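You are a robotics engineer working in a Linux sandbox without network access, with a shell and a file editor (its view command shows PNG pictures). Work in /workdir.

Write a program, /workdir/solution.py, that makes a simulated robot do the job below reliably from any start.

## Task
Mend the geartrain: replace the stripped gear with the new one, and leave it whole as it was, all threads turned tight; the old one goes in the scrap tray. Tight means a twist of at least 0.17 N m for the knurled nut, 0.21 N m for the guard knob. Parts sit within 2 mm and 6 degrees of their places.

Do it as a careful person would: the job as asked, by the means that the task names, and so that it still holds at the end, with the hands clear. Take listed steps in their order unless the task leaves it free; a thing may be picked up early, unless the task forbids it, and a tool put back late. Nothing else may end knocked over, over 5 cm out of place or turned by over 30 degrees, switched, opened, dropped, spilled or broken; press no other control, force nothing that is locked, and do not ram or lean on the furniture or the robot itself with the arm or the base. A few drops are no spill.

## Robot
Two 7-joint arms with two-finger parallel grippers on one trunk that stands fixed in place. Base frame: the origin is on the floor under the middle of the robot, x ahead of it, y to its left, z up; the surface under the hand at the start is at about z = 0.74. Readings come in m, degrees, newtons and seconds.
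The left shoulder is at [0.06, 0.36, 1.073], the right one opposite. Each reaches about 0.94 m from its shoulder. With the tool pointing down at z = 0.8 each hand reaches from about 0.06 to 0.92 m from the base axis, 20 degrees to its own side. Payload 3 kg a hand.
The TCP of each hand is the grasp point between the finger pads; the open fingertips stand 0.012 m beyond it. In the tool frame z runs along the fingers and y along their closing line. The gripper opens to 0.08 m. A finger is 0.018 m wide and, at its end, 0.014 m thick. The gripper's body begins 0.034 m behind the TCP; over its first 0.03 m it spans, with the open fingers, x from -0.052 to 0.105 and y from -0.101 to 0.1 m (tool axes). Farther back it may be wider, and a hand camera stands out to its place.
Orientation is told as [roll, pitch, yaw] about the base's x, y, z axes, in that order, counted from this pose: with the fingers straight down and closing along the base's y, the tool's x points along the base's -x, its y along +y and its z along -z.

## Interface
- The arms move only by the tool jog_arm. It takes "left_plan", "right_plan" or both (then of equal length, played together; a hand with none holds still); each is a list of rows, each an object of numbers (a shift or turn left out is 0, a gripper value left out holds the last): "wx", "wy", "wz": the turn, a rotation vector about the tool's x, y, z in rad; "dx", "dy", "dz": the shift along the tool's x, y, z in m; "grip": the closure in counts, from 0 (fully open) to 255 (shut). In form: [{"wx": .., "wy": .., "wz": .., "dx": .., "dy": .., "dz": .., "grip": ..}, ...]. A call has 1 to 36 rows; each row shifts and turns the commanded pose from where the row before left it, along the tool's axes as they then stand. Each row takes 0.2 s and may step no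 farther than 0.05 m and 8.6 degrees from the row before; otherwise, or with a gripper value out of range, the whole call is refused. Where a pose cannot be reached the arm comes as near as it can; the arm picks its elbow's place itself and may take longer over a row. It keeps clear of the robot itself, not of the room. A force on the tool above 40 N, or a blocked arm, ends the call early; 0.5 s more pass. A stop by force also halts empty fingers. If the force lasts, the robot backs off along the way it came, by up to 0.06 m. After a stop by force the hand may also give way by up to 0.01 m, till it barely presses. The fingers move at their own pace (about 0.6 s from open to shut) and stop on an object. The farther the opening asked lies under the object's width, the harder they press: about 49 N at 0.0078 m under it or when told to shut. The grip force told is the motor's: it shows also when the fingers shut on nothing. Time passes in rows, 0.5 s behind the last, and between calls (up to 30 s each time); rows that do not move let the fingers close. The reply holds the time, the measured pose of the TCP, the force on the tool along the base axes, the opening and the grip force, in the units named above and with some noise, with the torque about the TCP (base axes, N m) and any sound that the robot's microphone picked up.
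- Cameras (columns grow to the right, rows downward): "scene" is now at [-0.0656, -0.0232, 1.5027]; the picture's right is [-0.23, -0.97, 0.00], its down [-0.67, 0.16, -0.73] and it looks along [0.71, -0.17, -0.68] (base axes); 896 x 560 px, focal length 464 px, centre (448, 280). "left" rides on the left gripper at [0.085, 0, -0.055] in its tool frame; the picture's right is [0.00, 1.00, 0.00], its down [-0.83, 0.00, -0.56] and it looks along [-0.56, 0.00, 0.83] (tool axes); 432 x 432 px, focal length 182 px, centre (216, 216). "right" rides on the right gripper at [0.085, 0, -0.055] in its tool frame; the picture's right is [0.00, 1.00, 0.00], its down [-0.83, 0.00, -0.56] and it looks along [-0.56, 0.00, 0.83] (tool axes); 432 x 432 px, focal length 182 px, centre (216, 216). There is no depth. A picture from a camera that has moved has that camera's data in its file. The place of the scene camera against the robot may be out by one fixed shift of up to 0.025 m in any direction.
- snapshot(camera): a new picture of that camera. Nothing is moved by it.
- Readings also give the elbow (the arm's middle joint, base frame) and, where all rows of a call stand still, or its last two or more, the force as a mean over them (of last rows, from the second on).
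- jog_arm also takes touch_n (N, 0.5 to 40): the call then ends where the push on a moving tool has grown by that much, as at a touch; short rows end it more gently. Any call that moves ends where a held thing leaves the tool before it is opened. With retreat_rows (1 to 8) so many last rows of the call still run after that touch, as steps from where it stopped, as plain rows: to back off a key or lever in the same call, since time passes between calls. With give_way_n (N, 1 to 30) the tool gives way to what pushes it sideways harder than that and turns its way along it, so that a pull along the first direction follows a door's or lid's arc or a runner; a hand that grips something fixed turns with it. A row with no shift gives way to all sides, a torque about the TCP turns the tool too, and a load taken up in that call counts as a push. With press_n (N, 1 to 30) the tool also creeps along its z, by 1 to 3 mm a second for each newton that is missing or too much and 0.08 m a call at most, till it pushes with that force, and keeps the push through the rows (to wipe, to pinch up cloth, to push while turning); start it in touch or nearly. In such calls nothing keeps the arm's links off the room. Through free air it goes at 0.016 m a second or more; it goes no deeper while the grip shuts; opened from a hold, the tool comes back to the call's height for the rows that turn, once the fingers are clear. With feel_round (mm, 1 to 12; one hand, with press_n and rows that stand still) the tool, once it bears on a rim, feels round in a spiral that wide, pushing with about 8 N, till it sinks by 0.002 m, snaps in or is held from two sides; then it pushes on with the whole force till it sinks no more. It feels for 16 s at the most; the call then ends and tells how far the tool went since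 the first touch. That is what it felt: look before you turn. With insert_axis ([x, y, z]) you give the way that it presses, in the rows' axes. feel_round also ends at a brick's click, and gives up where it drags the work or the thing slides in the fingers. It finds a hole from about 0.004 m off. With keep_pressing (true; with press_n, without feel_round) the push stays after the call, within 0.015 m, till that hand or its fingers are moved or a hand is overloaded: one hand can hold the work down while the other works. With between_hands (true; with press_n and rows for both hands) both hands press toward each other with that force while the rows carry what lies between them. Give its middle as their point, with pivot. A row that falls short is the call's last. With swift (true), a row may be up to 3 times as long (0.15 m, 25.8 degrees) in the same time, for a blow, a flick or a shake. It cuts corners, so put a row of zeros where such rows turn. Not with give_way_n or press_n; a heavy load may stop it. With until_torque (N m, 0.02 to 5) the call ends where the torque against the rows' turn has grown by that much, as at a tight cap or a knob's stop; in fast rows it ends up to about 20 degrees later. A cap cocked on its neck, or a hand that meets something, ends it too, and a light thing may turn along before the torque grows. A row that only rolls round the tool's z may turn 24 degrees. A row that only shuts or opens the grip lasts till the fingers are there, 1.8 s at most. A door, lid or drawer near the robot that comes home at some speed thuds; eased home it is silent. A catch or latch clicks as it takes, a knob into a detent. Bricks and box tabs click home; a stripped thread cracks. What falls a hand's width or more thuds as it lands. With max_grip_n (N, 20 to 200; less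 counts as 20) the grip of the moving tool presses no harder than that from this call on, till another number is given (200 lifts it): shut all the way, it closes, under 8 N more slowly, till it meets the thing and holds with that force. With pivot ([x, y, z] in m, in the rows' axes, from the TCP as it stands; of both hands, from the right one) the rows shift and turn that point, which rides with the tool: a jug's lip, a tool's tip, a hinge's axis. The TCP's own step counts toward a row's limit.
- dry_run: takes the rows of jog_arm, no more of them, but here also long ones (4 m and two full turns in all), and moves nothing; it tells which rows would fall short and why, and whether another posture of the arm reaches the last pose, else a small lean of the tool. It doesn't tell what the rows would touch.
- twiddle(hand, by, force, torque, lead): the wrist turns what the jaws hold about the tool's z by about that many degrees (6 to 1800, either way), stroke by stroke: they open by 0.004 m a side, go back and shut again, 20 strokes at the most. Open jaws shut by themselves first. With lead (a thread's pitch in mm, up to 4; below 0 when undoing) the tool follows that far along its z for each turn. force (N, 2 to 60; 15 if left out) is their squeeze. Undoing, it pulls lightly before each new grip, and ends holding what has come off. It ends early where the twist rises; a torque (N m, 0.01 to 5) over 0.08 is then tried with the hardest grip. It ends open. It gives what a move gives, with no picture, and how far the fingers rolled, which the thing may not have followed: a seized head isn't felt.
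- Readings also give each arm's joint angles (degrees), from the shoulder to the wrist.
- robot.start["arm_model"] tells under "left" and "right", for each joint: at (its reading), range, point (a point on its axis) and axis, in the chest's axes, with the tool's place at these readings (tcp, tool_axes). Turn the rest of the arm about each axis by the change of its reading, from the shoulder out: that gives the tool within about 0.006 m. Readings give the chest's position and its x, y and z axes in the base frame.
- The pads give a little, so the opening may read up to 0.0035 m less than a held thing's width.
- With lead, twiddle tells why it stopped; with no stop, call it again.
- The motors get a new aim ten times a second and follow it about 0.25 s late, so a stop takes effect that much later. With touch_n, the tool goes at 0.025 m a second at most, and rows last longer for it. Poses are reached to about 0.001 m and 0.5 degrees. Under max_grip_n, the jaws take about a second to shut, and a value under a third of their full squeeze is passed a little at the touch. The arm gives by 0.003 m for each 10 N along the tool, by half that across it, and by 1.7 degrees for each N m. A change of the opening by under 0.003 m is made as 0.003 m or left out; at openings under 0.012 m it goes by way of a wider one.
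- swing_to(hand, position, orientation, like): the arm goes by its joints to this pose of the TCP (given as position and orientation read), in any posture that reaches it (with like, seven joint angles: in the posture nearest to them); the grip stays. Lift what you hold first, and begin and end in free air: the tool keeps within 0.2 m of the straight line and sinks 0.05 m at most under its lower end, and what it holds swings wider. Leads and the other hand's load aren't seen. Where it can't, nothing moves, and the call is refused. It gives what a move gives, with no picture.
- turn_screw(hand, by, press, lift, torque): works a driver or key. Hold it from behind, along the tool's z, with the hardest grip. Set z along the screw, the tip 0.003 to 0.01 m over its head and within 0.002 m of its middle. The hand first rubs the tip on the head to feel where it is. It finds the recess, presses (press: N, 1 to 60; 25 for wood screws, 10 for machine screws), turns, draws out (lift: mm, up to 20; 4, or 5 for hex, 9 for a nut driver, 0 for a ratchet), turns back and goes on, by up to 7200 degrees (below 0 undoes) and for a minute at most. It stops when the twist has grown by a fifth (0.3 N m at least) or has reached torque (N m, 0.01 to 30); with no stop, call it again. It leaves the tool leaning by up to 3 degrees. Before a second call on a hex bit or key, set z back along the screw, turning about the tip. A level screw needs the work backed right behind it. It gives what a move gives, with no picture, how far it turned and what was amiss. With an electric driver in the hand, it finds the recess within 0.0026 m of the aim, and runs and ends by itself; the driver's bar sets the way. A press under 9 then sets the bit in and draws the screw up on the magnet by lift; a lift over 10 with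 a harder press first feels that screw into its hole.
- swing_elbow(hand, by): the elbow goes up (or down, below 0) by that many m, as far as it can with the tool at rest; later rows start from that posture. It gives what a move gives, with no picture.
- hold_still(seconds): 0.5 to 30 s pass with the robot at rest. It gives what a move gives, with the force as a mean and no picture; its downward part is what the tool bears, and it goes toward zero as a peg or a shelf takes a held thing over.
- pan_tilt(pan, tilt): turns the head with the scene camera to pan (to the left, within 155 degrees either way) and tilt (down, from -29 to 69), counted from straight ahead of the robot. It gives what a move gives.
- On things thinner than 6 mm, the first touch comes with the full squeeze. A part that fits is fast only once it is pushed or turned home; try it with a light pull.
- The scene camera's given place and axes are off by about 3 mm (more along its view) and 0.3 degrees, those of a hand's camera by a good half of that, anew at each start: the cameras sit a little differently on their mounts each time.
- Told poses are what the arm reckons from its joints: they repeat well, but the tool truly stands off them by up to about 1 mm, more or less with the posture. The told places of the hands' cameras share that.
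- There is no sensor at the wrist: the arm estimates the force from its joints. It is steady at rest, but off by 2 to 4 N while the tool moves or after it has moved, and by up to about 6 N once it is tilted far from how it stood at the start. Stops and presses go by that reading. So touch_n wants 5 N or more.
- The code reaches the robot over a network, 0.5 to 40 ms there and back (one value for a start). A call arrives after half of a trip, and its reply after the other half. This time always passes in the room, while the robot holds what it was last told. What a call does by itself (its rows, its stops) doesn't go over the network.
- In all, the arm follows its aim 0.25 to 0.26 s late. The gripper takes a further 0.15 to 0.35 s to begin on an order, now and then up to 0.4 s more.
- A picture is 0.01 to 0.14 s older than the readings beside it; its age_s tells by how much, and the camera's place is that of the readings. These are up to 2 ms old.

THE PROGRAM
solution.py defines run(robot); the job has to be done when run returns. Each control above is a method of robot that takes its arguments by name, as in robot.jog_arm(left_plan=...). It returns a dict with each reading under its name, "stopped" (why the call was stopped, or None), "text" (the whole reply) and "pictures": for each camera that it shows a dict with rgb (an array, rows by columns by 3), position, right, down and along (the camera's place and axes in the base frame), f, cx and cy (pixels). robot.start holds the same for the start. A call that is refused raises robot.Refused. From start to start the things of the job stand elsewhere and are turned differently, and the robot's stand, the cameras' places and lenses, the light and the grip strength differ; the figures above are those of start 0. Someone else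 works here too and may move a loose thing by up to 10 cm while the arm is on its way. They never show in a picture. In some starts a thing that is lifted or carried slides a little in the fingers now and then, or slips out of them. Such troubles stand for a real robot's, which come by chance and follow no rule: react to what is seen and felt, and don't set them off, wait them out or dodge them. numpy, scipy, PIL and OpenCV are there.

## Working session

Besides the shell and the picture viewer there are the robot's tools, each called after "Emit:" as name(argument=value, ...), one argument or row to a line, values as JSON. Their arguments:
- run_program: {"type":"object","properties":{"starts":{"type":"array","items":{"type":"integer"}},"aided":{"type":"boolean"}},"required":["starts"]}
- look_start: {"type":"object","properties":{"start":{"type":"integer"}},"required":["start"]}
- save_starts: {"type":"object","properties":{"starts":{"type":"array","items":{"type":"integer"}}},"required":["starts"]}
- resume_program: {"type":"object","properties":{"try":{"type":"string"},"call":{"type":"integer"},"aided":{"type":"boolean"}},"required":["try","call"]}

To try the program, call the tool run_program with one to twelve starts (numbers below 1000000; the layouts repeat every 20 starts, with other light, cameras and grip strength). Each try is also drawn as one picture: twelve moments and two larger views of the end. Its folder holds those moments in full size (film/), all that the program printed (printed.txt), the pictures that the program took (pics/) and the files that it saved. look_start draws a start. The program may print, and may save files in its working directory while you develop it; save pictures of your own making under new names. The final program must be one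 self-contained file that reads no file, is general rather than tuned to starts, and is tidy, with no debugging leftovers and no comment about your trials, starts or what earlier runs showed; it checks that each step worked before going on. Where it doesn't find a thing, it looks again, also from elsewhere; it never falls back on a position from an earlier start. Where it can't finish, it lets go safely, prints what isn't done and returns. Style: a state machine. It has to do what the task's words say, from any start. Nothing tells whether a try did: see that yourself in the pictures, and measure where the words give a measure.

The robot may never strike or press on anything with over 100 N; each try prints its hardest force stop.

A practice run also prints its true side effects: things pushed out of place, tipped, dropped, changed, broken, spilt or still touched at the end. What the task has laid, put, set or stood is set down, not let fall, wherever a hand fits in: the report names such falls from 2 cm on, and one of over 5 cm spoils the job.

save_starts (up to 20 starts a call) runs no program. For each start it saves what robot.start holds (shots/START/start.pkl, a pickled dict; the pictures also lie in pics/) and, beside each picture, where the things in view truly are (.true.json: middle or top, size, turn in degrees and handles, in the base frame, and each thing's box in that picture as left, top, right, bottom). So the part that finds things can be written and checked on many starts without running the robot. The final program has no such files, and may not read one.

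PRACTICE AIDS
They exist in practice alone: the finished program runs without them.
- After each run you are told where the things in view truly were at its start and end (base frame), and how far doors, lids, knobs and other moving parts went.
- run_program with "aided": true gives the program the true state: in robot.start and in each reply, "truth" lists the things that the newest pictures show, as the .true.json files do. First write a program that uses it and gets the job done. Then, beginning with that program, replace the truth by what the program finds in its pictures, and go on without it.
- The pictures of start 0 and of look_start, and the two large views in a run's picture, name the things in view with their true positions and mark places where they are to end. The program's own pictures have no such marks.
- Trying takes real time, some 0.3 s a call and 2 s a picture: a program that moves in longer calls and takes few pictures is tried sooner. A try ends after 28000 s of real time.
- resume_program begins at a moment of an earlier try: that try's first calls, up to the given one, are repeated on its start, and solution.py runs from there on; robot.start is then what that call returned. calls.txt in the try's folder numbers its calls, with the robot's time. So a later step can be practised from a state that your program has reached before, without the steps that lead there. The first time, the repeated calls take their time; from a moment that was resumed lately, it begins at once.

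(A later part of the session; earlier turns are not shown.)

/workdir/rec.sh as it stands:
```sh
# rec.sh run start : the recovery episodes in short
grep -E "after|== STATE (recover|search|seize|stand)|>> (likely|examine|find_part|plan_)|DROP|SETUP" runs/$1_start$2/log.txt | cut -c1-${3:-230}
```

Emit:
run_program(
  starts=[443,13,1],
)

```text
start 443: the program ran to its end; ended at 1546 s after 918 calls; force stops 0; side effects: none; picture: runs/049_start443/film.png
truly, at the start (base frame, m): small gear middle [0.665, -0.026, 0.771], turned -90.0 degrees; thrust collar middle [0.665, -0.026, 0.786], turned -90.0 degrees; new gear middle [0.581, -0.298, 0.751], turned 25.0 degrees; thrust collar middle [0.665, -0.072, 0.786], turned -90.0 degrees; large gear middle [0.665, -0.126, 0.771], turned -90.0 degrees; thrust collar middle [0.665, -0.126, 0.786], turned -90.0 degrees; gear guard middle [0.665, -0.08, 0.828], turned -90.0 degrees; knurled nut middle [0.665, -0.026, 0.797], turned -90.0 degrees; knurled nut middle [0.665, -0.072, 0.797], turned -90.0 degrees; knurled nut middle [0.665, -0.126, 0.797], turned -90.0 degrees; guard knob middle [0.665, 0.016, 0.829], turned -90.0 degrees; guard knob middle [0.665, -0.176, 0.829], turned -90.0 degrees; stripped gear middle [0.665, -0.072, 0.771], turned -90.0 degrees; scrap tray top [0.708, 0.102, 0.744], turned -179.0 degrees; scrap tray middle [0.708, 0.102, 0.754], turned -179.0 degrees; gear leaflet middle [0.934, 0.157, 0.873], turned -94.0 degrees
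truly, at the end (base frame, m): small gear middle [0.665, -0.026, 0.771], turned -90.0 degrees; thrust collar middle [0.665, -0.026, 0.786], turned -90.0 degrees; new gear middle [0.665, -0.072, 0.771], turned 76.0 degrees; thrust collar middle [0.665, -0.072, 0.786], turned -92.0 degrees; large gear middle [0.665, -0.126, 0.771], turned -90.0 degrees; thrust collar middle [0.665, -0.126, 0.786], turned -90.0 degrees; gear guard middle [0.665, -0.079, 0.828], turned -90.0 degrees; knurled nut middle [0.665, -0.026, 0.797], turned -90.0 degrees; knurled nut middle [0.665, -0.072, 0.797], turned 88.0 degrees; knurled nut middle [0.665, -0.126, 0.797], turned -90.0 degrees; guard knob middle [0.665, 0.016, 0.829], turned -70.0 degrees; guard knob middle [0.665, -0.176, 0.829], turned -117.0 degrees; stripped gear middle [0.706, 0.102, 0.755], turned -50.0 degrees; scrap tray top [0.708, 0.102, 0.744], turned -179.0 degrees; scrap tray middle [0.708, 0.102, 0.754], turned -179.0 degrees
Park the nut: it slipped out of the fingers.
Fit the new gear: it slipped out of the fingers.
Fit the nut: (flip it).
Stand the nut: it slipped out of the fingers.
Fit the right knob: it slipped out of the fingers.
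The geartrain is mended and the stripped gear is in the scrap tray.

start 13: the program ran to its end; ended at 1480 s after 880 calls; force stops 0; side effects: none; picture: runs/049_start13/film.png
truly, at the start (base frame, m): small gear middle [0.715, 0.024, 0.771], turned -90.0 degrees; new gear middle [0.752, -0.217, 0.751], turned 116.0 degrees; thrust collar middle [0.715, -0.022, 0.786], turned -90.0 degrees; large gear middle [0.715, -0.076, 0.771], turned -90.0 degrees; thrust collar middle [0.715, -0.076, 0.786], turned -90.0 degrees; gear guard middle [0.715, -0.03, 0.828], turned -90.0 degrees; knurled nut middle [0.715, 0.024, 0.797], turned -90.0 degrees; knurled nut middle [0.715, -0.022, 0.797], turned -90.0 degrees; knurled nut middle [0.715, -0.076, 0.797], turned -90.0 degrees; guard knob middle [0.715, 0.066, 0.829], turned -90.0 degrees; guard knob middle [0.715, -0.126, 0.829], turned -90.0 degrees; stripped gear middle [0.715, -0.022, 0.771], turned -90.0 degrees; scrap tray top [0.71, 0.163, 0.744], turned 24.0 degrees; scrap tray middle [0.71, 0.163, 0.754], turned 24.0 degrees; gear leaflet middle [0.941, 0.205, 0.873], turned -85.0 degrees
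truly, at the end (base frame, m): small gear middle [0.715, 0.024, 0.771], turned -89.0 degrees; thrust collar middle [0.715, 0.024, 0.786], turned -90.0 degrees; new gear middle [0.715, -0.022, 0.771], turned -160.0 degrees; thrust collar middle [0.716, -0.022, 0.786], turned -90.0 degrees; large gear middle [0.715, -0.076, 0.771], turned -89.0 degrees; thrust collar middle [0.715, -0.076, 0.786], turned -90.0 degrees; gear guard middle [0.716, -0.03, 0.828], turned -90.0 degrees; knurled nut middle [0.715, 0.024, 0.797], turned -90.0 degrees; knurled nut middle [0.715, -0.022, 0.797], turned 140.0 degrees; knurled nut middle [0.715, -0.076, 0.797], turned -90.0 degrees; guard knob middle [0.715, 0.066, 0.829], turned -81.0 degrees; guard knob middle [0.715, -0.126, 0.829], turned -67.0 degrees; stripped gear middle [0.709, 0.159, 0.755], turned -71.0 degrees; scrap tray top [0.71, 0.163, 0.744], turned 24.0 degrees; scrap tray middle [0.71, 0.163, 0.754], turned 24.0 degrees
Fit the nut: (flip it).
Fit the nut: it slides over its thread, so it has to be turned over.
The geartrain is mended and the stripped gear is in the scrap tray.

start 1: the program ran to its end; ended at 1269 s after 770 calls; force stops 0; side effects: none; picture: runs/049_start1/film.png
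truly, at the start (base frame, m): small gear middle [0.615, 0.024, 0.771], turned -90.0 degrees; thrust collar middle [0.615, 0.024, 0.786], turned -90.0 degrees; new gear middle [0.619, -0.242, 0.751], turned -174.0 degrees; thrust collar middle [0.615, -0.022, 0.786], turned -90.0 degrees; large gear middle [0.615, -0.076, 0.771], turned -90.0 degrees; thrust collar middle [0.615, -0.076, 0.786], turned -90.0 degrees; gear guard middle [0.615, -0.03, 0.828], turned -90.0 degrees; knurled nut middle [0.615, 0.024, 0.797], turned -90.0 degrees; knurled nut middle [0.615, -0.022, 0.797], turned -90.0 degrees; knurled nut middle [0.615, -0.076, 0.797], turned -90.0 degrees; guard knob middle [0.615, 0.066, 0.829], turned -90.0 degrees; guard knob middle [0.615, -0.126, 0.829], turned -90.0 degrees; stripped gear middle [0.615, -0.022, 0.771], turned -90.0 degrees; scrap tray top [0.62, 0.23, 0.744], turned -90.0 degrees; scrap tray middle [0.62, 0.23, 0.754], turned -90.0 degrees; gear leaflet middle [0.815, 0.288, 0.873], turned -94.0 degrees
truly, at the end (base frame, m): small gear middle [0.615, 0.024, 0.771], turned -90.0 degrees; new gear middle [0.615, -0.022, 0.771], turned -118.0 degrees; thrust collar middle [0.615, -0.022, 0.786], turned -90.0 degrees; large gear middle [0.615, -0.076, 0.771], turned -90.0 degrees; thrust collar middle [0.615, -0.076, 0.786], turned -90.0 degrees; gear guard middle [0.45, -0.031, 0.754], turned -90.0 degrees; knurled nut middle [0.615, 0.024, 0.797], turned -90.0 degrees; knurled nut middle [0.483, 0.224, 0.751], turned -127.0 degrees; knurled nut middle [0.615, -0.076, 0.797], turned -90.0 degrees; guard knob middle [0.45, 0.131, 0.749], turned 145.0 degrees; guard knob middle [0.45, -0.19, 0.749], turned 162.0 degrees;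 stripped gear middle [0.617, 0.228, 0.755], turned -135.0 degrees; scrap tray top [0.62, 0.23, 0.744], turned -90.0 degrees; pump leaflet middle [0.866, -0.25, 0.873], turned 90.0 degrees
Fit the new gear: it slid in the fingers.
Fit the new gear: it slipped out of the fingers.
Fit the nut: (flip it).
Stopped, because the nut is nowhere to be seen. Not done: fit the nut, fit the guard, fit the right knob, fit the left knob.
```

```bash
cd /workdir; ls; md5sum bak7/solution.py solution.py; diff bak7/part3.py part3.py; sh rec.sh 049 1 | tail -60 | cut -c1-220
```

```text
aided1.py
bak
bak2
bak3
bak4
bak5
bak6
bak7
build.sh
collect.py
core.py
core_x.py
ctx.sh
dev.py
drops.py
e1.py
e2.py
e3.py
e4.py
e5.py
e6.py
e7.py
ed.py
edge.py
ex1.py
ex2.py
ex3.py
ex4.py
ex5.py
ex6.py
ex7.py
ex8.py
exs.py
feelonly.py
flip.py
hide.py
hist.py
ids.py
inject.py
keep_v1.py
lg.sh
lib0.py
lib1.py
mont.py
mounts.pkl
movetray.py
obs.pkl
ongear.py
part1.py
part1b.py
part2.py
part3.py
peek.py
pics
pk.py
pm.py
pose.py
probe.py
rec.sh
runs
shots
sl.py
solution.py
standtest.py
start0
t1.py
t2.py
t3.py
t4.py
t5.py
t6.py
tq.py
tray.py
u1.py
u2.py
u3.py
u4.py
u5.py
u6.py
u7.py
u8.py
v0.py
v1.py
view
w1.py
w10.py
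w2.py
w3.py
w4.py
w5.pkl
w5.py
w6.py
w7.py
w8.py
w9.py
x1.py
x2.py
x2_018.txt
x2_020.txt
y1.py
y2.py
y3.py
y4.py
1a60cca30feb70bd235b85aa36a1a9c8  bak7/solution.py
5ace84a92025a5760afe4bc763cd3eb8  solution.py
472a473
>         self.travel(spot, yaw)
   > after State.RECOVER
== STATE recover new gear
   > after State.RECOVER
== STATE recover new gear
== STATE search new gear
   >> likely_places [[0.535, -0.087], [0.536, -0.067], [0.615, -0.03], [0.45, -0.031], [0.615, -0.12], [0.45, -0.111], [0.589, 0.15], [0.733, 0.073], [0.436, 0.156], [0.45, 0.049], [0.615, 0.06], [0.45, -0.19]] cpu 0.4
   >> examine ['c [0.5372, -0.0904, 0.7508] axis [-0.0, -0.03, 1.0] tilt 1 score 0.92', 'c [0.5382, -0.091, 0.7498] axis [0.08, -0.03, -1.0] tilt 175 score 0.46'] cpu 9.2
   >> find_part c [0.5372, -0.0904, 0.7508] axis [-0.0, -0.03, 1.0] tilt 1 score 0.92 cpu 9.6
   > after State.RECOVER
== STATE recover nut
== STATE stand nut
   >> plan_release p [0.4756, 0.2247, 0.7664] o [0.0, 55.0, 135.0] cpu 0.1
== STATE search nut
   >> likely_places [[0.487, 0.216], [0.453, 0.157], [0.476, 0.225], [0.62, 0.314], [0.399, 0.07], [0.45, 0.131], [0.399, 0.011], [0.613, 0.231], [0.617, 0.228], [0.45, 0.049]] cpu 0.3
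   >> examine ['c [0.4865, 0.2137, 0.7468] axis [-0.01, 0.02, 1.0] tilt 2 score 0.98', 'c [0.4869, 0.2137, 0.7486] axis [0.5, -0.62, 0.61] tilt 52 score 0.56'] cpu 1.6
   >> find_part c [0.4865, 0.2137, 0.7468] axis [-0.01, 0.02, 1.0] tilt 2 score 0.98 cpu 2.0
== STATE seize nut
   >> plan_grip p [0.4882, 0.2108, 0.756] o [0.0, -20.0, 120.0] w 0.0226 cpu 0.4
== STATE stand nut
   >> plan_release p [0.4793, 0.2257, 0.7664] o [0.0, 55.0, 135.0] cpu 0.1
== STATE search nut
   >> likely_places [[0.484, 0.226], [0.452, 0.156], [0.479, 0.226], [0.399, 0.07], [0.45, 0.131], [0.398, 0.011], [0.614, 0.232], [0.617, 0.228], [0.45, 0.049]] cpu 0.3
   >> examine ['c [0.4851, 0.2306, 0.75] axis [0.66, 0.67, 0.32] tilt 71 score 0.47', 'c [0.4829, 0.2256, 0.7516] axis [0.14, -0.2, 0.97] tilt 14 score 0.43'] cpu 1.6
   >> examine [] cpu 2.0
   >> examine ['c [0.4307, 0.0502, 0.7674] axis [-0.83, 0.0, 0.56] tilt 56 score 0.33', 'c [0.4415, 0.0712, 0.749] axis [-0.0, 0.78, 0.62] tilt 51 score 0.33'] cpu 2.1
   >> examine ['c [0.4519, 0.0798, 0.763] axis [0.73, 0.05, 0.68] tilt 47 score 0.27', 'c [0.4179, 0.1104, 0.8] axis [0.71, 0.27, 0.64] tilt 50 score 0.22'] cpu 2.2
   >> examine ['c [0.447, -0.0374, 0.7644] axis [0.63, -0.0, 0.77] tilt 39 score 0.47', 'c [0.4472, -0.0216, 0.7462] axis [0.71, 0.06, 0.7] tilt 46 score 0.47'] cpu 2.3
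   >> examine [] cpu 3.1
   >> examine ['c [0.4307, 0.0148, 0.7838] axis [-0.61, 0.0, 0.79] tilt 38 score 0.38', 'c [0.4321, 0.0178, 0.7892] axis [0.76, -0.01, 0.65] tilt 49 score 0.36'] cpu 2.0
   >> examine [] cpu 2.7
   >> examine [] cpu 2.4
   >> examine ['c [0.5689, 0.047, 0.8196] axis [0.39, -0.92, -0.09] tilt 95 score 0.25'] cpu 2.2
   >> likely_places [[0.453, 0.157], [0.483, 0.226], [0.625, 0.113], [0.398, 0.011], [0.45, 0.131], [0.479, 0.226], [0.618, 0.226], [0.617, 0.228], [0.615, 0.06], [0.45, 0.047]] cpu 0.4
   >> examine [] cpu 2.7
   >> examine ['c [0.6151, 0.0254, 0.805] axis [0.74, 0.07, 0.67] tilt 48 score 0.52', 'c [0.5953, 0.0178, 0.7732] axis [0.85, 0.28, 0.45] tilt 64 score 0.40'] cpu 3.7
   >> examine [] cpu 2.3
   >> examine ['c [0.6423, 0.0312, 0.767] axis [-0.51, -0.29, 0.81] tilt 36 score 0.29'] cpu 2.3
   >> examine [] cpu 3.2
   >> likely_places [[0.399, 0.011], [0.399, 0.055], [0.615, -0.03], [0.45, -0.031], [0.445, -0.215], [0.435, 0.154], [0.45, 0.049], [0.45, -0.111], [0.615, -0.12], [0.615, 0.06]] cpu 0.4
   >> examine ['c [0.6002, -0.0794, 0.785] axis [0.81, 0.09, 0.58] tilt 54 score 0.40', 'c [0.6218, -0.0764, 0.7926] axis [-0.72, 0.08, 0.69] tilt 46 score 0.38'] cpu 3.0
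   >> examine ['c [0.4517, -0.0409, 0.76] axis [0.82, 0.02, 0.57] tilt 56 score 0.48', 'c [0.4505, -0.0191, 0.7592] axis [1.0, -0.07, -0.02] tilt 91 score 0.45'] cpu 2.2
   >> examine ['c [0.4339, -0.1758, 0.7802] axis [-0.99, -0.07, 0.09] tilt 85 score 0.27', 'c [0.4355, -0.1748, 0.7796] axis [0.17, -0.04, 0.98] tilt 10 score 0.23'] cpu 2.0
   >> examine ['c [0.4691, -0.1303, 0.7454] axis [0.76, -0.08, 0.65] tilt 49 score 0.35', 'c [0.4685, -0.1013, 0.747] axis [0.73, -0.05, 0.68] tilt 47 score 0.32'] cpu 2.2
   >> examine ['c [0.6102, -0.0722, 0.7938] axis [0.54, -0.25, 0.8] tilt 36 score 0.45', 'c [0.6138, -0.077, 0.805] axis [-0.39, 0.65, 0.66] tilt 49 score 0.45'] cpu 3.1
   >> examine [] cpu 2.0
   >> examine [] cpu 1.7
   >> examine [] cpu 2.0
   >> examine [] cpu 2.0
   >> likely_places [[0.616, -0.168], [0.45, -0.19], [0.615, -0.12], [0.449, -0.11]] cpu 0.3
   >> examine [] cpu 2.4
   >> examine ['c [0.4516, -0.1412, 0.751] axis [0.03, 0.87, 0.49] tilt 60 score 0.29', 'c [0.452, -0.1458, 0.7596] axis [0.05, -0.95, 0.31] tilt 72 score 0.23'] cpu 2.2
   >> likely_places [[0.45, -0.216]] cpu 0.4
```

```bash
cd /workdir; cat part3.py
```

```text
# ----------------------------------------------------------------------------------------- state machine

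class State(Enum):
    SURVEY = auto()
    MAP = auto()
    FEEL = auto()
    MEASURE = auto()
    NEXT = auto()
    IDENTIFY = auto()
    FETCH = auto()
    SEARCH = auto()
    SEIZE = auto()
    STAND = auto()
    UNSCREW = auto()
    PICK = auto()
    PARK = auto()
    SCRAP = auto()
    FIT = auto()
    TIGHTEN = auto()
    RECOVER = auto()
    INSPECT = auto()
    DONE = auto()


ERRANDS = [('right knob', State.PARK), ('left knob', State.PARK), ('guard', State.PARK), ('nut', State.PARK),
           ('collar', State.PARK), ('stripped gear', State.SCRAP), ('new gear', State.FIT), ('collar', State.FIT),
           ('nut', State.FIT), ('guard', State.FIT), ('right knob', State.FIT), ('left knob', State.FIT)]
MOST_TROUBLES = 14
SURE_SCORE, LEAST_SCORE = 0.8, 0.62
TIGHT_TORQUE = {NUT: 0.27, KNOB: 0.33}  # N m: what counts as tight, and a margin for the arm's estimate


class Job:
    """Each state is a method that does one step, checks it, and names the next state."""

    def __init__(self, robot):
        self.robot = robot
        self.arm = Arm(robot)
        self.mount, self.white = np.zeros(6), np.ones(3)
        self.bench = None
        self.errands = list(ERRANDS)
        self.part = None
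        self.troubles = 0
        self.blocked_spots = []
        self.guard_spot = None
        self.mesh_angle = 0.0
        self.in_hand = None
        self.offset, self.turn = np.zeros(3), 0.0
        self.turned = 0.0
        self.pose, self.grasp, self.askew = None, None, False
        self.top_side = UP
        self.failed_grips, self.false_places = [], []

    def run(self):
        state = State.SURVEY
        try:
            while state is not State.DONE:
                try:
                    state = getattr(self, state.name.lower())()
                except (Trouble, self.robot.Refused) as trouble:
                    state = self.after(trouble, state)
        except Exception as reason:
            self.stand_down()
            left = ', '.join(f'{goal.name.lower()} the {name}' for name, goal in self.errands)
            print(f'Stopped, because {reason}. Not done: {left or "the last check"}.')
        else:
            print('The geartrain is mended and the stripped gear is in the scrap tray.')

    def after(self, trouble, state):
        """The state to go on with after a trouble."""
        subject = f'the {self.part.name}' if self.part else 'the geartrain'
        print(f'{state.name.capitalize()} {subject}: {trouble}.')
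        if isinstance(trouble, Dropped):
            self.part.held, self.part.xy, self.part.foot, self.top_side = False, self.arm.position[:2], 0.0, UP
        self.count_trouble()
        return State.RECOVER if self.part else state

    def count_trouble(self):
        self.troubles += 1
        if self.troubles > MOST_TROUBLES:
            raise GiveUp('the trouble does not end')

    # -- looking and moving

    def named(self, name):
        return next((part for part in self.bench.parts if part.name == name), None)

    def look(self, rows=ROWS_ABOVE_FINGERS):
        return View(self.arm.picture(), self.mount, self.white, rows)

    def top(self, part, foot=None):
        return self.bench.table + (part.foot if foot is None else foot) + part.kind.height

    def grip_height(self, part, foot=None):
        return self.bench.table + (part.foot if foot is None else foot) + part.kind.hold

    def travel(self, xy, yaw, z=0.0, slant=UPRIGHT, headroom=0.0):
        """Go over the things on the table to xy, no higher than need be, and end at z or the lowest safe height."""
        arm, bench = self.arm, self.bench
        loaded = bool(self.part and self.part.held)
        corners = np.array(bench.by_lane(arm.aim[:2], xy) if loaded else [arm.aim[:2], xy])
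        lengths = np.r_[0, np.linalg.norm(np.diff(corners, axis=0), axis=1).cumsum()]
        first, last = np.r_[arm.yaw, arm.slant], np.r_[yaw, slant]
        count = int(max(lengths[-1] / 0.015, distance(first, last) / 7.5)) + 2
        places = np.column_stack([np.interp(np.linspace(0, lengths[-1], count), lengths, axis) for axis in corners.T])
        turns = np.linspace(first, last, count)
        points = np.vstack([hand_points(arm.opening)] + ([self.grasp.points(self.part.kind)] if loaded else []))
        axes = [tool_axes(place, turn[0], turn[1:]) for place, turn in zip(places, turns)]
        safe = bench.safe_heights(places, axes, points) + headroom
        heights = np.maximum(ndimage.maximum_filter1d(safe, 3), 0 if loaded else np.linspace(arm.aim[2], z, count))
        heights = (heights - 0.012 * abs(np.subtract.outer(np.arange(count), np.arange(count)))).max(axis=1)
        heights[0] = max(heights[0], arm.aim[2])
        arm.follow([*np.c_[places, heights, turns], np.r_[xy, max(z, safe[-1]), last]])

    def look_over(self, xy, height, turn=0.0):
        """A view from over a place; the way there leaves room for a lost part that lies on top of something."""
        self.travel(xy, np.clip(self.bench.facing + turn, *wrist_range(xy)), self.bench.table + height, headroom=0.02)
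        return self.look()

    def look_round(self, xy, height, count):
        """Views of a place from all the sides that the wrist allows."""
        bench = self.bench
        place = bench.turning_place(xy)
        yaws = np.linspace(*wrist_range(place), count)
        height += min(distance(place, xy) / 2, 0.04)
        return [self.look_over(place - 0.02 * unit(yaw), height, yaw - bench.facing)
                for yaw in (yaws if self.arm.yaw < yaws.mean() else yaws[::-1])]

    def ring_near(self, view, kind, xy, z, reach=0.008, least=0.3):
        rings = find_rings(view, kind, xy, z, reach, least)
        return fit_ring(view, kind, rings[0][1], z) if rings else None

    def spot_part(self, view, part, reach):
        """The best sighting (score, xy) of an upright, loose part within reach of where it was, or None."""
        z = self.top(part)
        others = [view.on_level(view.pixel(np.r_[other.xy, self.top(other)]), z)
                  for other in self.bench.parts if other is not part and other.kind is not GUARD]
        for score, xy in find_rings(view, part.kind, part.xy, z, reach):
            if all(distance(other, xy) > 0.008 for other in others) and part.fits_ring(view, xy, z):
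                return score, fit_ring(view, part.kind, xy, z)
        return None

    def sight(self, part):
        """Look at the loose part under the hand and note exactly where it is; tell whether it shows."""
        if part.kind is GUARD:
            found = fit_guard(self.look(), part.xy, part.angle, self.top(part))
            if found:
                part.xy, part.angle = found[:2]
            return bool(found)
        view = self.look(ROWS_ABOVE_PALM)
        found = self.spot_part(view, part, 0.02)
        if found:
            part.xy = found[1]
            if part.kind is GEAR:
                part.angle = find_teeth(view, part.xy, self.bench.table + part.foot + TEETH_TOP, TEETH)[0]
        return bool(found)

    def likely_places(self, near):
        """Look down on the table round `near`, note what has been moved there, and tell where the lost part may be."""
        bench, part, guard = self.bench, self.part, self.named('guard')
        views = self.look_round(near, 0.21, 3)
        for view in views:
            self.note_tray(view, near)
        if part is guard:
            return [middle for middle, _ in yellow_patches(views, near, bench.table + 0.03)]
        for view in views:
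            found = not guard.mounted and find_box(view, yellowness, 0.2, GUARD_HALF, near, self.top(guard), 0.006)
            if found:
                guard.xy, guard.angle = found
        return bench.suspects(views, part, near)

    def examine(self, place):
        """Look closely at a place; give the poses in which the lost part seems to lie there."""
        bench, part = self.bench, self.part
        if part.kind is GUARD:
            views, z = self.look_round(place, 0.19, 4), bench.table + 0.03
            return [find_guard_pose(views, np.r_[middle, z], angle) for middle, angle in yellow_patches(views, place, z)[:1]]
        views = self.look_round(place, max(0.075, bench.highest(place, 0.06, part) - bench.table + 0.055), 4)
        known = np.vstack([bench.known_middles(part), *self.false_places])
        poses = find_round_poses(views, part.kind, bench.tiles(place, part), known, bench.table)
        return [pose for pose in poses if bench.local(pose.centre[:2])[1] > BACK_LINE and part.fits_pose(views, pose)]

    def find_part(self):
        """The pose of the lost part: a sure one at once, a doubtful one only when its surroundings show no better."""
        def merit(pose):
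            return pose.score + 0.08 * pose.flat - 0.2 * distance(pose.centre[:2], part.xy)

        bench, part = self.bench, self.part
        left, front = bench.local(part.xy)
        areas = [bench.at(left, np.clip(front, 0.03, 0.16))] + [bench.at(aside, 0.08) for aside in (-0.36, -0.18, 0, 0.18)]
        examined, poses = [], []
        for area in sorted(areas, key=lambda xy: distance(xy, areas[0])):
            for place in self.likely_places(area) + bench.hidden_places(area):
                if bench.local(place)[1] > BACK_LINE and all(distance(place, other) > 0.025 for other in examined):
                    examined.append(place)
                    poses = sorted(poses + self.examine(place), key=merit, reverse=True)
                    if poses and merit(poses[0]) > SURE_SCORE:
                        return poses[0]
            if poses and merit(poses[0]) > LEAST_SCORE:
                return poses[0]
        raise GiveUp(f'the {part.name} is nowhere to be seen')

    def viewpoints(self, near):
        """Places and hand turns to look from: first round `near`, then all along the table."""
        bench = self.bench
        left, front = bench.local(near)
        close = [(bench.at(left + aside, max(front, -0.02)), turn) for aside, turn in ((0, 0), (-0.09, 50), (0.09, -40))]
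        far = [(bench.at(aside, ahead), 0) for ahead in (0.1, -0.02) for aside in (-0.38, -0.19, 0, 0.17)]
        return close + sorted(far, key=lambda viewpoint: distance(viewpoint[0], near))

    def find_tray(self, near):
        for xy, turn in self.viewpoints(near):
            if self.note_tray(self.look_over(xy - 0.03 * unit(bearing(xy - SHOULDER)), 0.2, turn), near):
                return
        raise GiveUp('the scrap tray is nowhere to be seen')

    def note_tray(self, view, near):
        tray = find_box(view, redness, 0.65, TRAY_HALF, near, self.bench.table + TRAY_TOP, 0.009)
        self.bench.tray = tray or self.bench.tray
        return bool(tray)

    # -- holding a part

    def seen_in_hand(self):
        """How the held part shows in the hand, as lengths that change when it slides; None if it does not show."""
        arm, part = self.arm, self.part
        view = self.look(ROWS_ABOVE_FINGERS if part.kind is GUARD else ROWS_ABOVE_PALM)
        expected = arm.position + arm.axes @ (0, 0, part.kind.hold - part.kind.height)
        if part.kind is GUARD:
            found = fit_guard(view, expected[:2], arm.yaw, expected[2])
            return found and np.array([(found[0] - expected[:2]) @ unit(arm.yaw), found[2]])
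        xy = self.ring_near(view, part.kind, expected[:2], expected[2], 0.014, least=0.2)
        return None if xy is None else np.array([(xy - expected[:2]) @ unit(arm.yaw), 0.0])

    def take_hold(self):
        """Note that the part is in the hand, and how it sits there."""
        arm, part = self.arm, self.part
        arm.load_width = arm.opening
        part.held, part.mounted, self.askew = True, False, False
        self.grasp = part.pose(self.bench.table).seen_from(arm.position, arm.axes)
        self.offset = np.r_[(part.xy - arm.position[:2]) @ unit(arm.yaw), 0, 0]
        self.turn = wrap(part.angle - arm.yaw, 180)

    def check_hold(self):
        now = self.seen_in_hand()
        if self.in_hand is not None and (self.troubles < 3 if now is None else abs(now - self.in_hand).max() > 0.002):
            raise Trouble('it slid in the fingers')

    def let_go(self, xy, foot, wider=0.012):
        arm, part = self.arm, self.part
        arm.open(part.kind.width + wider)
        arm.adopt()
        part.held, part.xy, part.foot, part.angle = False, xy, foot, arm.yaw + self.turn
        arm.move(arm.aim[:2], arm.aim[2] + 0.03, step=0.01)

    def centre_on(self, part):
        """Bring the open fingers back round a part on its thread."""
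        if distance(self.arm.aim, np.r_[part.home, self.grip_height(part)]) > 0.0007:
            self.arm.shift(part.home, self.grip_height(part))

    def finish_errand(self):
        self.errands.pop(0)
        self.part, self.troubles, self.top_side = None, 0, UP
        self.failed_grips, self.false_places = [], []
        return State.NEXT

    # -- states

    def survey(self):
        """Find the geartrain: roughly with the head, then by its two knobs with the hand."""
        arm = self.arm
        arm.rest_left_hand()
        for pan in (None, 0, -30, 25):
            if pan is not None:
                self.robot.pan_tilt(pan=pan, tilt=45)
            scene = View(self.robot.snapshot(camera='scene')['pictures']['scene'])
            scene.white = balanced(scene, (0.65, -0.1), 0.2, TABLE_GUESS)
            for guess in geartrain_guesses(scene, TABLE_GUESS):
                for back, aside in ((0.09, 0.0), (0.04, -0.06)):
                    arm.move(guess - (back, -aside), TABLE_GUESS + 0.26, 0, step=0.04)
                    view = self.look()
                    z = TABLE_GUESS + SEAT[KNOB] + KNOB.height
                    rings = find_rings(view, KNOB, guess, z, 0.16, least=0.35)
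                    pairs = [(a[0] + b[0], a[1], b[1]) for k, a in enumerate(rings) for b in rings[:k]
                             if abs(distance(a[1], b[1]) - 2 * POST_OFFSET) < 0.01]
                    if pairs:
                        self.bench = Bench(max(pairs, key=lambda pair: pair[0])[1:])
                        self.white = balanced(view, self.bench.at(0, 0.1), 0.2, TABLE_GUESS)
                        return State.MAP
        raise GiveUp('the geartrain is nowhere to be seen')

    def map(self):
        """Find the tray, the new gear and the free parts of the table."""
        bench = self.bench
        bench.parts = [Part(name, KNOB, post, post, SEAT[KNOB], mounted=True)
                       for name, post in zip(('right knob', 'left knob'), bench.posts)]
        bench.parts.append(Part('guard', GUARD, bench.centre, bench.centre, SEAT[GUARD], bench.angle, mounted=True))
        gear = Part('new gear', GEAR, None, bench.centre, 0.0)
        sightings = []
        for left, front in ((0, 0.09), (0.17, 0.07), (-0.2, 0.07), (-0.36, 0.03), (-0.17, -0.02), (0.15, -0.02)):
            gear.xy = bench.at(left, front)
< truncated lines 304-427 >
... if kind is GUARD else 0.003
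            if kind not in (NUT, KNOB) and distance(part.xy, part.home) < 0.004 and abs(part.foot - SEAT[kind]) < play:
                part.xy, part.foot, part.angle, part.mounted = part.home, SEAT[kind], bench.angle, True
                return State.FETCH
            if abs(part.foot) < play:
                part.foot = 0.0
                if self.pick_yaw(part)[1] > 0.002:
                    return State.PICK
        return State.SEIZE

    def seize(self):
        """Take a part that lies askew or in a tight corner, with the hand slanted as need be."""
        arm, part = self.arm, self.part
        position, axes, width = self.bench.plan_grip(part, self.pose, self.failed_grips)
        self.failed_grips.append(axes)
        start = position - 0.025 * axes[:, 2]
        yaw, slant = attitude(position[:2], axes)
        arm.open(width + GRIP_ROOM)
        self.travel(start[:2], yaw, self.pose.points(part.kind)[:, 2].max() + 0.04, slant)
        arm.move(start[:2], start[2], step=0.005, touch_n=12)
        arm.shift(position[:2], position[2], step=0.003, touch_n=9)
        if distance(arm.position, position) > 0.004:
            raise Trouble('the fingers do not get round it')
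        arm.shut()
        if not (0.001 if part.kind is GUARD else 0.005) < arm.opening < width + 0.005:
            self.doubt_pose('the fingers did not close on it')
        self.grasp, arm.load_width = self.pose.seen_from(arm.position, arm.axes), arm.opening
        if arm.shift(arm.aim[:2], arm.aim[2] + 0.025, touch_n=15):
            self.doubt_pose('it is caught')
        part.held = self.askew = True
        self.failed_grips.pop()
        return State.STAND

    def doubt_pose(self, trouble):
        """Raise the trouble; unless the part showed plainly, something else was taken for it."""
        if self.pose.score < SURE_SCORE:
            self.false_places.append(self.pose.centre)
        raise Trouble(trouble)

    def stand(self):
        """Set the seized part down on a roomy place, as upright as the hand allows, to be looked at anew."""
        arm, bench, part = self.arm, self.bench, self.part
        near = bench.at(bench.local(arm.aim[:2])[0], LANE + 0.06)
        position, axes = bench.plan_release(part, self.grasp, near, self.blocked_spots)
        spot, (yaw, slant) = position[:2], attitude(position[:2], axes)
        self.blocked_spots.append(disc(spot, 0.001, 0))
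        self.travel(spot, yaw)
        self.travel(spot, yaw, slant=slant)
        self.blocked_spots.pop()
        for _ in range(3):
            if arm.feel_down(position[2] + 0.002, touch_n=9) < 0.003:
                break
        arm.open(arm.opening + 0.016)
        arm.adopt()
        part.held, part.xy, part.foot, self.top_side = False, spot, 0.0, axes @ self.grasp.axes[:, 2]
        arm.move(spot, arm.aim[2] + 0.06, step=0.01)
        self.count_trouble()
        return State.SEARCH

    def unscrew(self):
        arm, part = self.arm, self.part
        low, high = wrist_range(part.home)
        opening, thread_end = part.kind.width + 0.011, SEAT[part.kind] + THREAD_LENGTH
        self.travel(part.home, low, self.grip_height(part) + 0.03)
        arm.open(opening)
        arm.move(part.home, self.grip_height(part), step=0.005, touch_n=15)
        for _ in range(16):
            arm.play([grip_row(0)] + twist_rows(low - high))
            if abs(arm.opening - part.kind.width) > 0.003:
                raise Trouble('it is not between the fingers')
            part.foot = min(thread_end, part.foot + (high - low) / 360 * THREAD_PITCH)
            if part.foot > thread_end - THREAD_PITCH and arm.comes_along(0.0036):
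                arm.adopt()
                self.take_hold()
                return self.lift_off(0.008)
            arm.open(opening)
            arm.roll_to(low)
            self.centre_on(part)
        raise Trouble('it does not come off its thread')

    def pick_opening(self, part):
        return part.kind.width + (0.012 if part.mounted else 0.022)

    def pick_yaw(self, part):
        """The yaw with which to take an upright part, and the room that it leaves the hand."""
        yaws = wrap(part.angle, 180) + np.array([-180, 0, 180]) if part.kind is GUARD else None
        return self.bench.best_yaw(part, part.xy, self.grip_height(part), self.pick_opening(part), yaws)

    def pick(self):
        """Take a part that is not screwed on; a loose one is watched until the fingers are just above it."""
        arm, part = self.arm, self.part
        kind, z = part.kind, self.grip_height(part)
        arm.open(self.pick_opening(part))
        self.travel(part.xy, self.pick_yaw(part)[0], z + 0.05)
        if not part.mounted:
            for _ in range(5):
                before = part.xy
                if not self.sight(part):
                    raise Trouble('it is not where it was')
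                yaw, room = self.pick_yaw(part)
                if room <= 0:
                    raise Trouble('there is no room for the upright hand')
                if distance(before, part.xy) > 0.004 or abs(yaw - arm.yaw) > 20:
                    self.travel(part.xy, yaw, z + 0.05)
                elif arm.aim[2] > z + 0.035 or distance(before, part.xy) > 0.0015:
                    arm.move(part.xy, z + 0.028, yaw, step=0.005, touch_n=12)
                else:
                    break
            else:
                raise Trouble('it does not keep still')
        arm.move(part.xy, z, step=0.005, touch_n=12)
        arm.shut()
        if abs(arm.opening - kind.width) > 0.0018:
            raise Trouble('the fingers did not close on it')
        rise = {GEAR: 0.028, COLLAR: 0.022, GUARD: 0.019}[kind] if part.mounted else 0.006
        self.take_hold()
        return self.lift_off(rise)

    def lift_off(self, rise):
        """Draw the gripped part straight up, and go on to what the errand wants done with it."""
        arm = self.arm
        self.in_hand = self.seen_in_hand()
        if arm.shift(arm.aim[:2], arm.aim[2] + rise):
            raise Trouble('it is caught')
        return self.errands[0][1]

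    def park(self):
        """Set the held part down on a free place."""
        arm, bench, part = self.arm, self.bench, self.part
        taken = list(self.blocked_spots)
        if part.kind is not GUARD and self.named('guard').mounted:
            taken.append(slab(self.guard_spot, bench.angle, GUARD_HALF, 0))
        near = self.guard_spot if part.kind is GUARD else bench.at(bench.local(arm.aim[:2])[0], PARKING_ROW)
        spot, yaw = bench.free_spot(part, near, taken)
        self.travel(spot, yaw)
        z = self.grip_height(part, 0.0)
        gap = arm.feel_down(z)
        if gap > 0.003:
            gap = arm.feel_down(z)
        if gap > 0.004 + 0.006 * self.troubles:
            self.blocked_spots.append(disc(spot, 0.015, 0))
            raise Trouble('something lies where it was to be set down')
        self.let_go(spot, 0.0, wider=0.022)
        if not self.sight(part):
            raise Trouble('it is not where it was set down')
        return self.finish_errand() if self.errands[0][1] is State.PARK else State.FETCH

    def scrap(self):
        """Set the stripped gear down in the tray."""
        arm, bench, part = self.arm, self.bench, self.part
        centre, angle = bench.tray
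        under_hand = centre - GEAR.hold * lean_at(centre) * unit(bearing(centre - SHOULDER))
        choices = []
        for nudge in ((0, 0), (-1, 0), (1, 0), (0, -0.6), (0, 0.6)):
            xy = placed(0.012 * np.array(nudge), under_hand, angle)
            z = self.grip_height(part, TRAY_FLOOR) + GEAR.radius * np.sin(lean_at(xy))
            yaw, room = bench.best_yaw(part, xy, z, GEAR.width + 0.01)
            choices.append((min(room, 0.006) - 0.001 * any(nudge), xy, z, yaw))
        _, xy, z, yaw = max(choices, key=lambda choice: choice[0])
        self.travel(xy, yaw)
        if arm.feel_down(z) > 0.004 and arm.feel_down(z) > 0.008:
            raise Trouble('it did not reach the floor of the tray')
        self.let_go(centre, TRAY_FLOOR, wider=0.01)
        if not self.is_scrapped():
            raise Trouble('it does not show in the tray')
        return self.finish_errand()

    def is_scrapped(self):
        """Whether the stripped gear shows in the tray, where the tray stands now."""
        bench, gear = self.bench, self.named('stripped gear')
        for height, turn in ((0.13, 20), (0.17, -20), (0.15, 60)):
            view = self.look_over(bench.tray[0], height, turn)
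            if not self.note_tray(view, bench.tray[0]):
                self.find_tray(bench.tray[0])
            found = self.ring_near(view, GEAR, bench.tray[0], self.top(gear, TRAY_FLOOR), 0.04)
            if found is not None and inside(found, *bench.tray, np.subtract(TRAY_HALF, 0.02)):
                gear.xy = found
                return True
        return False

    def fit(self):
        """Lower the held part onto its shaft or posts."""
        arm, bench, part = self.arm, self.bench, self.part
        kind = part.kind
        threaded = kind in (NUT, KNOB)
        z = self.grip_height(part, SEAT[kind] + THREAD_LENGTH * threaded)
        if threaded:
            yaw = wrist_range(part.home)[1]
        elif kind is GUARD:
            yaw = bench.angle
        else:
            yaws = self.mesh_angle - self.turn + np.arange(-20, 21) * 360 / TEETH if kind is GEAR else None
            yaw = bench.best_yaw(part, part.home, z, kind.width + 0.012, yaws)[0]
        xy = part.home - self.offset[0] * unit(yaw)
        tip = POST_TOP if kind in (GUARD, KNOB) else SHAFT_TOP
        self.travel(xy, yaw)
        arm.move(xy, self.grip_height(part, tip + 0.007))
        self.check_hold()
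        for _ in range(4):
            gap = arm.feel_down(z)
            if gap < -0.0035 and kind is NUT:
                self.grasp, self.askew = self.grasp.flipped(), True
                raise Trouble('it slides over its thread, so it has to be turned over')
            if gap > 0.0013 and kind is GEAR and gap < TEETH_TOP + 0.003:
                arm.play(self.rocking_rows(), press_n=5)
            elif gap > 0.0013:
                arm.play([row()] * 2, press_n=9, feel_round=4)
            if arm.position[2] - z < 0.003:
                break
        else:
            raise Trouble('it does not go down to its seat')
        if threaded:
            return self.start_thread()
        self.let_go(part.home, SEAT[kind])
        part.mounted = True
        return self.finish_errand()

    @staticmethod
    def rocking_rows():
        rock = row(turn=(0, 0, np.radians(2)))
        back = row(turn=(0, 0, np.radians(-2)))
        return [rock] * 4 + [back] * 8 + [rock] * 4

    def start_thread(self):
        """Turn the part under light pressure until a pull shows that the thread holds it."""
        arm, part = self.arm, self.part
        low, high = wrist_range(part.home)
        for _ in range(3):
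            arm.play([{**step, 'dz': 0.0} for step in twist_rows(arm.yaw - low)], press_n=6)
            if not arm.comes_along(0.004):
                arm.open(part.kind.width + 0.011)
                arm.adopt()
                part.held, part.mounted, part.xy, part.foot = False, True, part.home, SEAT[part.kind] + THREAD_LENGTH
                self.turned = high - low
                return State.TIGHTEN
            arm.move(part.home - self.offset[0] * unit(high), arm.aim[2] + 0.004, high)
            arm.feel_down(self.grip_height(part, SEAT[part.kind] + THREAD_LENGTH))
            arm.play([row()] * 2, press_n=9, feel_round=4)
        raise Trouble('its thread does not take')

    def tighten(self):
        """Run the part down its thread stroke by stroke, until it stands a firm twist."""
        arm, part = self.arm, self.part
        kind = part.kind
        low, high = wrist_range(part.home)
        whole = 360 * THREAD_LENGTH / THREAD_PITCH
        while True:
            if self.turned > whole + 900:
                raise Trouble('it does not get tight')
            arm.open(kind.width + 0.011)
            arm.roll_to(high)
            part.foot = SEAT[kind] + THREAD_LENGTH * max(0.0, 1 - self.turned / whole)
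            self.centre_on(part)
            rows = twist_rows(high - low - 30)
            if self.turned < whole - 700:
                arm.play([grip_row(0)] + twist_rows(high - low))
                self.turned += high - arm.yaw
                continue
            arm.shut()
            stopped = arm.play(rows, until_torque=TIGHT_TORQUE[kind])
            self.turned += max(high - arm.yaw, 45)
            if stopped and self.stands_twist():
                break
        self.let_go(part.home, SEAT[kind])
        if not self.sits_home(part):
            raise Trouble('it is tight, but not down on its seat')
        return self.finish_errand()

    def stands_twist(self):
        """Whether two slow twists in a row, each from a fresh grip, reach the torque at once."""
        arm, part = self.arm, self.part
        for _ in range(2):
            arm.open(part.kind.width + 0.011)
            arm.adopt()
            arm.shut()
            if not arm.play([row(turn=(0, 0, np.radians(2.5)))] * 8, until_torque=TIGHT_TORQUE[part.kind]):
                return False
        return True

    def sits_home(self, part):
        found = self.ring_near(self.look(ROWS_ABOVE_PALM), part.kind, part.home, self.top(part, SEAT[part.kind]))
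        return found is not None and distance(found, part.home) < 0.002

    def recover(self):
        """Get the hand free after a trouble, and take the errand up from where the part now is."""
        arm, part = self.arm, self.part
        arm.adopt()
        if arm.squeezing and not part.held:
            arm.open(arm.opening + 0.012)
        arm.shift(arm.aim[:2], arm.aim[2] + 0.025)
        if part.held:
            return State.STAND if self.askew else State.PARK
        return State.FETCH if part.mounted else State.SEARCH

    def inspect(self):
        """Look over the finished work, and take the hand away."""
        bench = self.bench
        view = self.look_over(bench.centre, 0.19)
        for knob in bench.parts[:2]:
            if self.ring_near(view, KNOB, knob.home, self.top(knob), 0.003) is None:
                raise Trouble(f'the {knob.name} does not show in its place')
        self.arm.move(bench.at(0, 0.12), bench.table + 0.27)
        return State.DONE

    def stand_down(self):
        """Set down what the hand holds, and lift the hand clear."""
        arm = self.arm
        try:
            arm.adopt()
            if self.part and self.part.held:
                arm.feel_down(self.grip_height(self.part, 0.0))
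            arm.open(arm.opening + 0.012)
            arm.shift(arm.aim[:2], max(arm.aim[2], TABLE_GUESS + 0.2), step=0.015)
        except (Trouble, self.robot.Refused) as trouble:
            print(f'While standing down: {trouble}.')


def run(robot):
    Job(robot).run()
```

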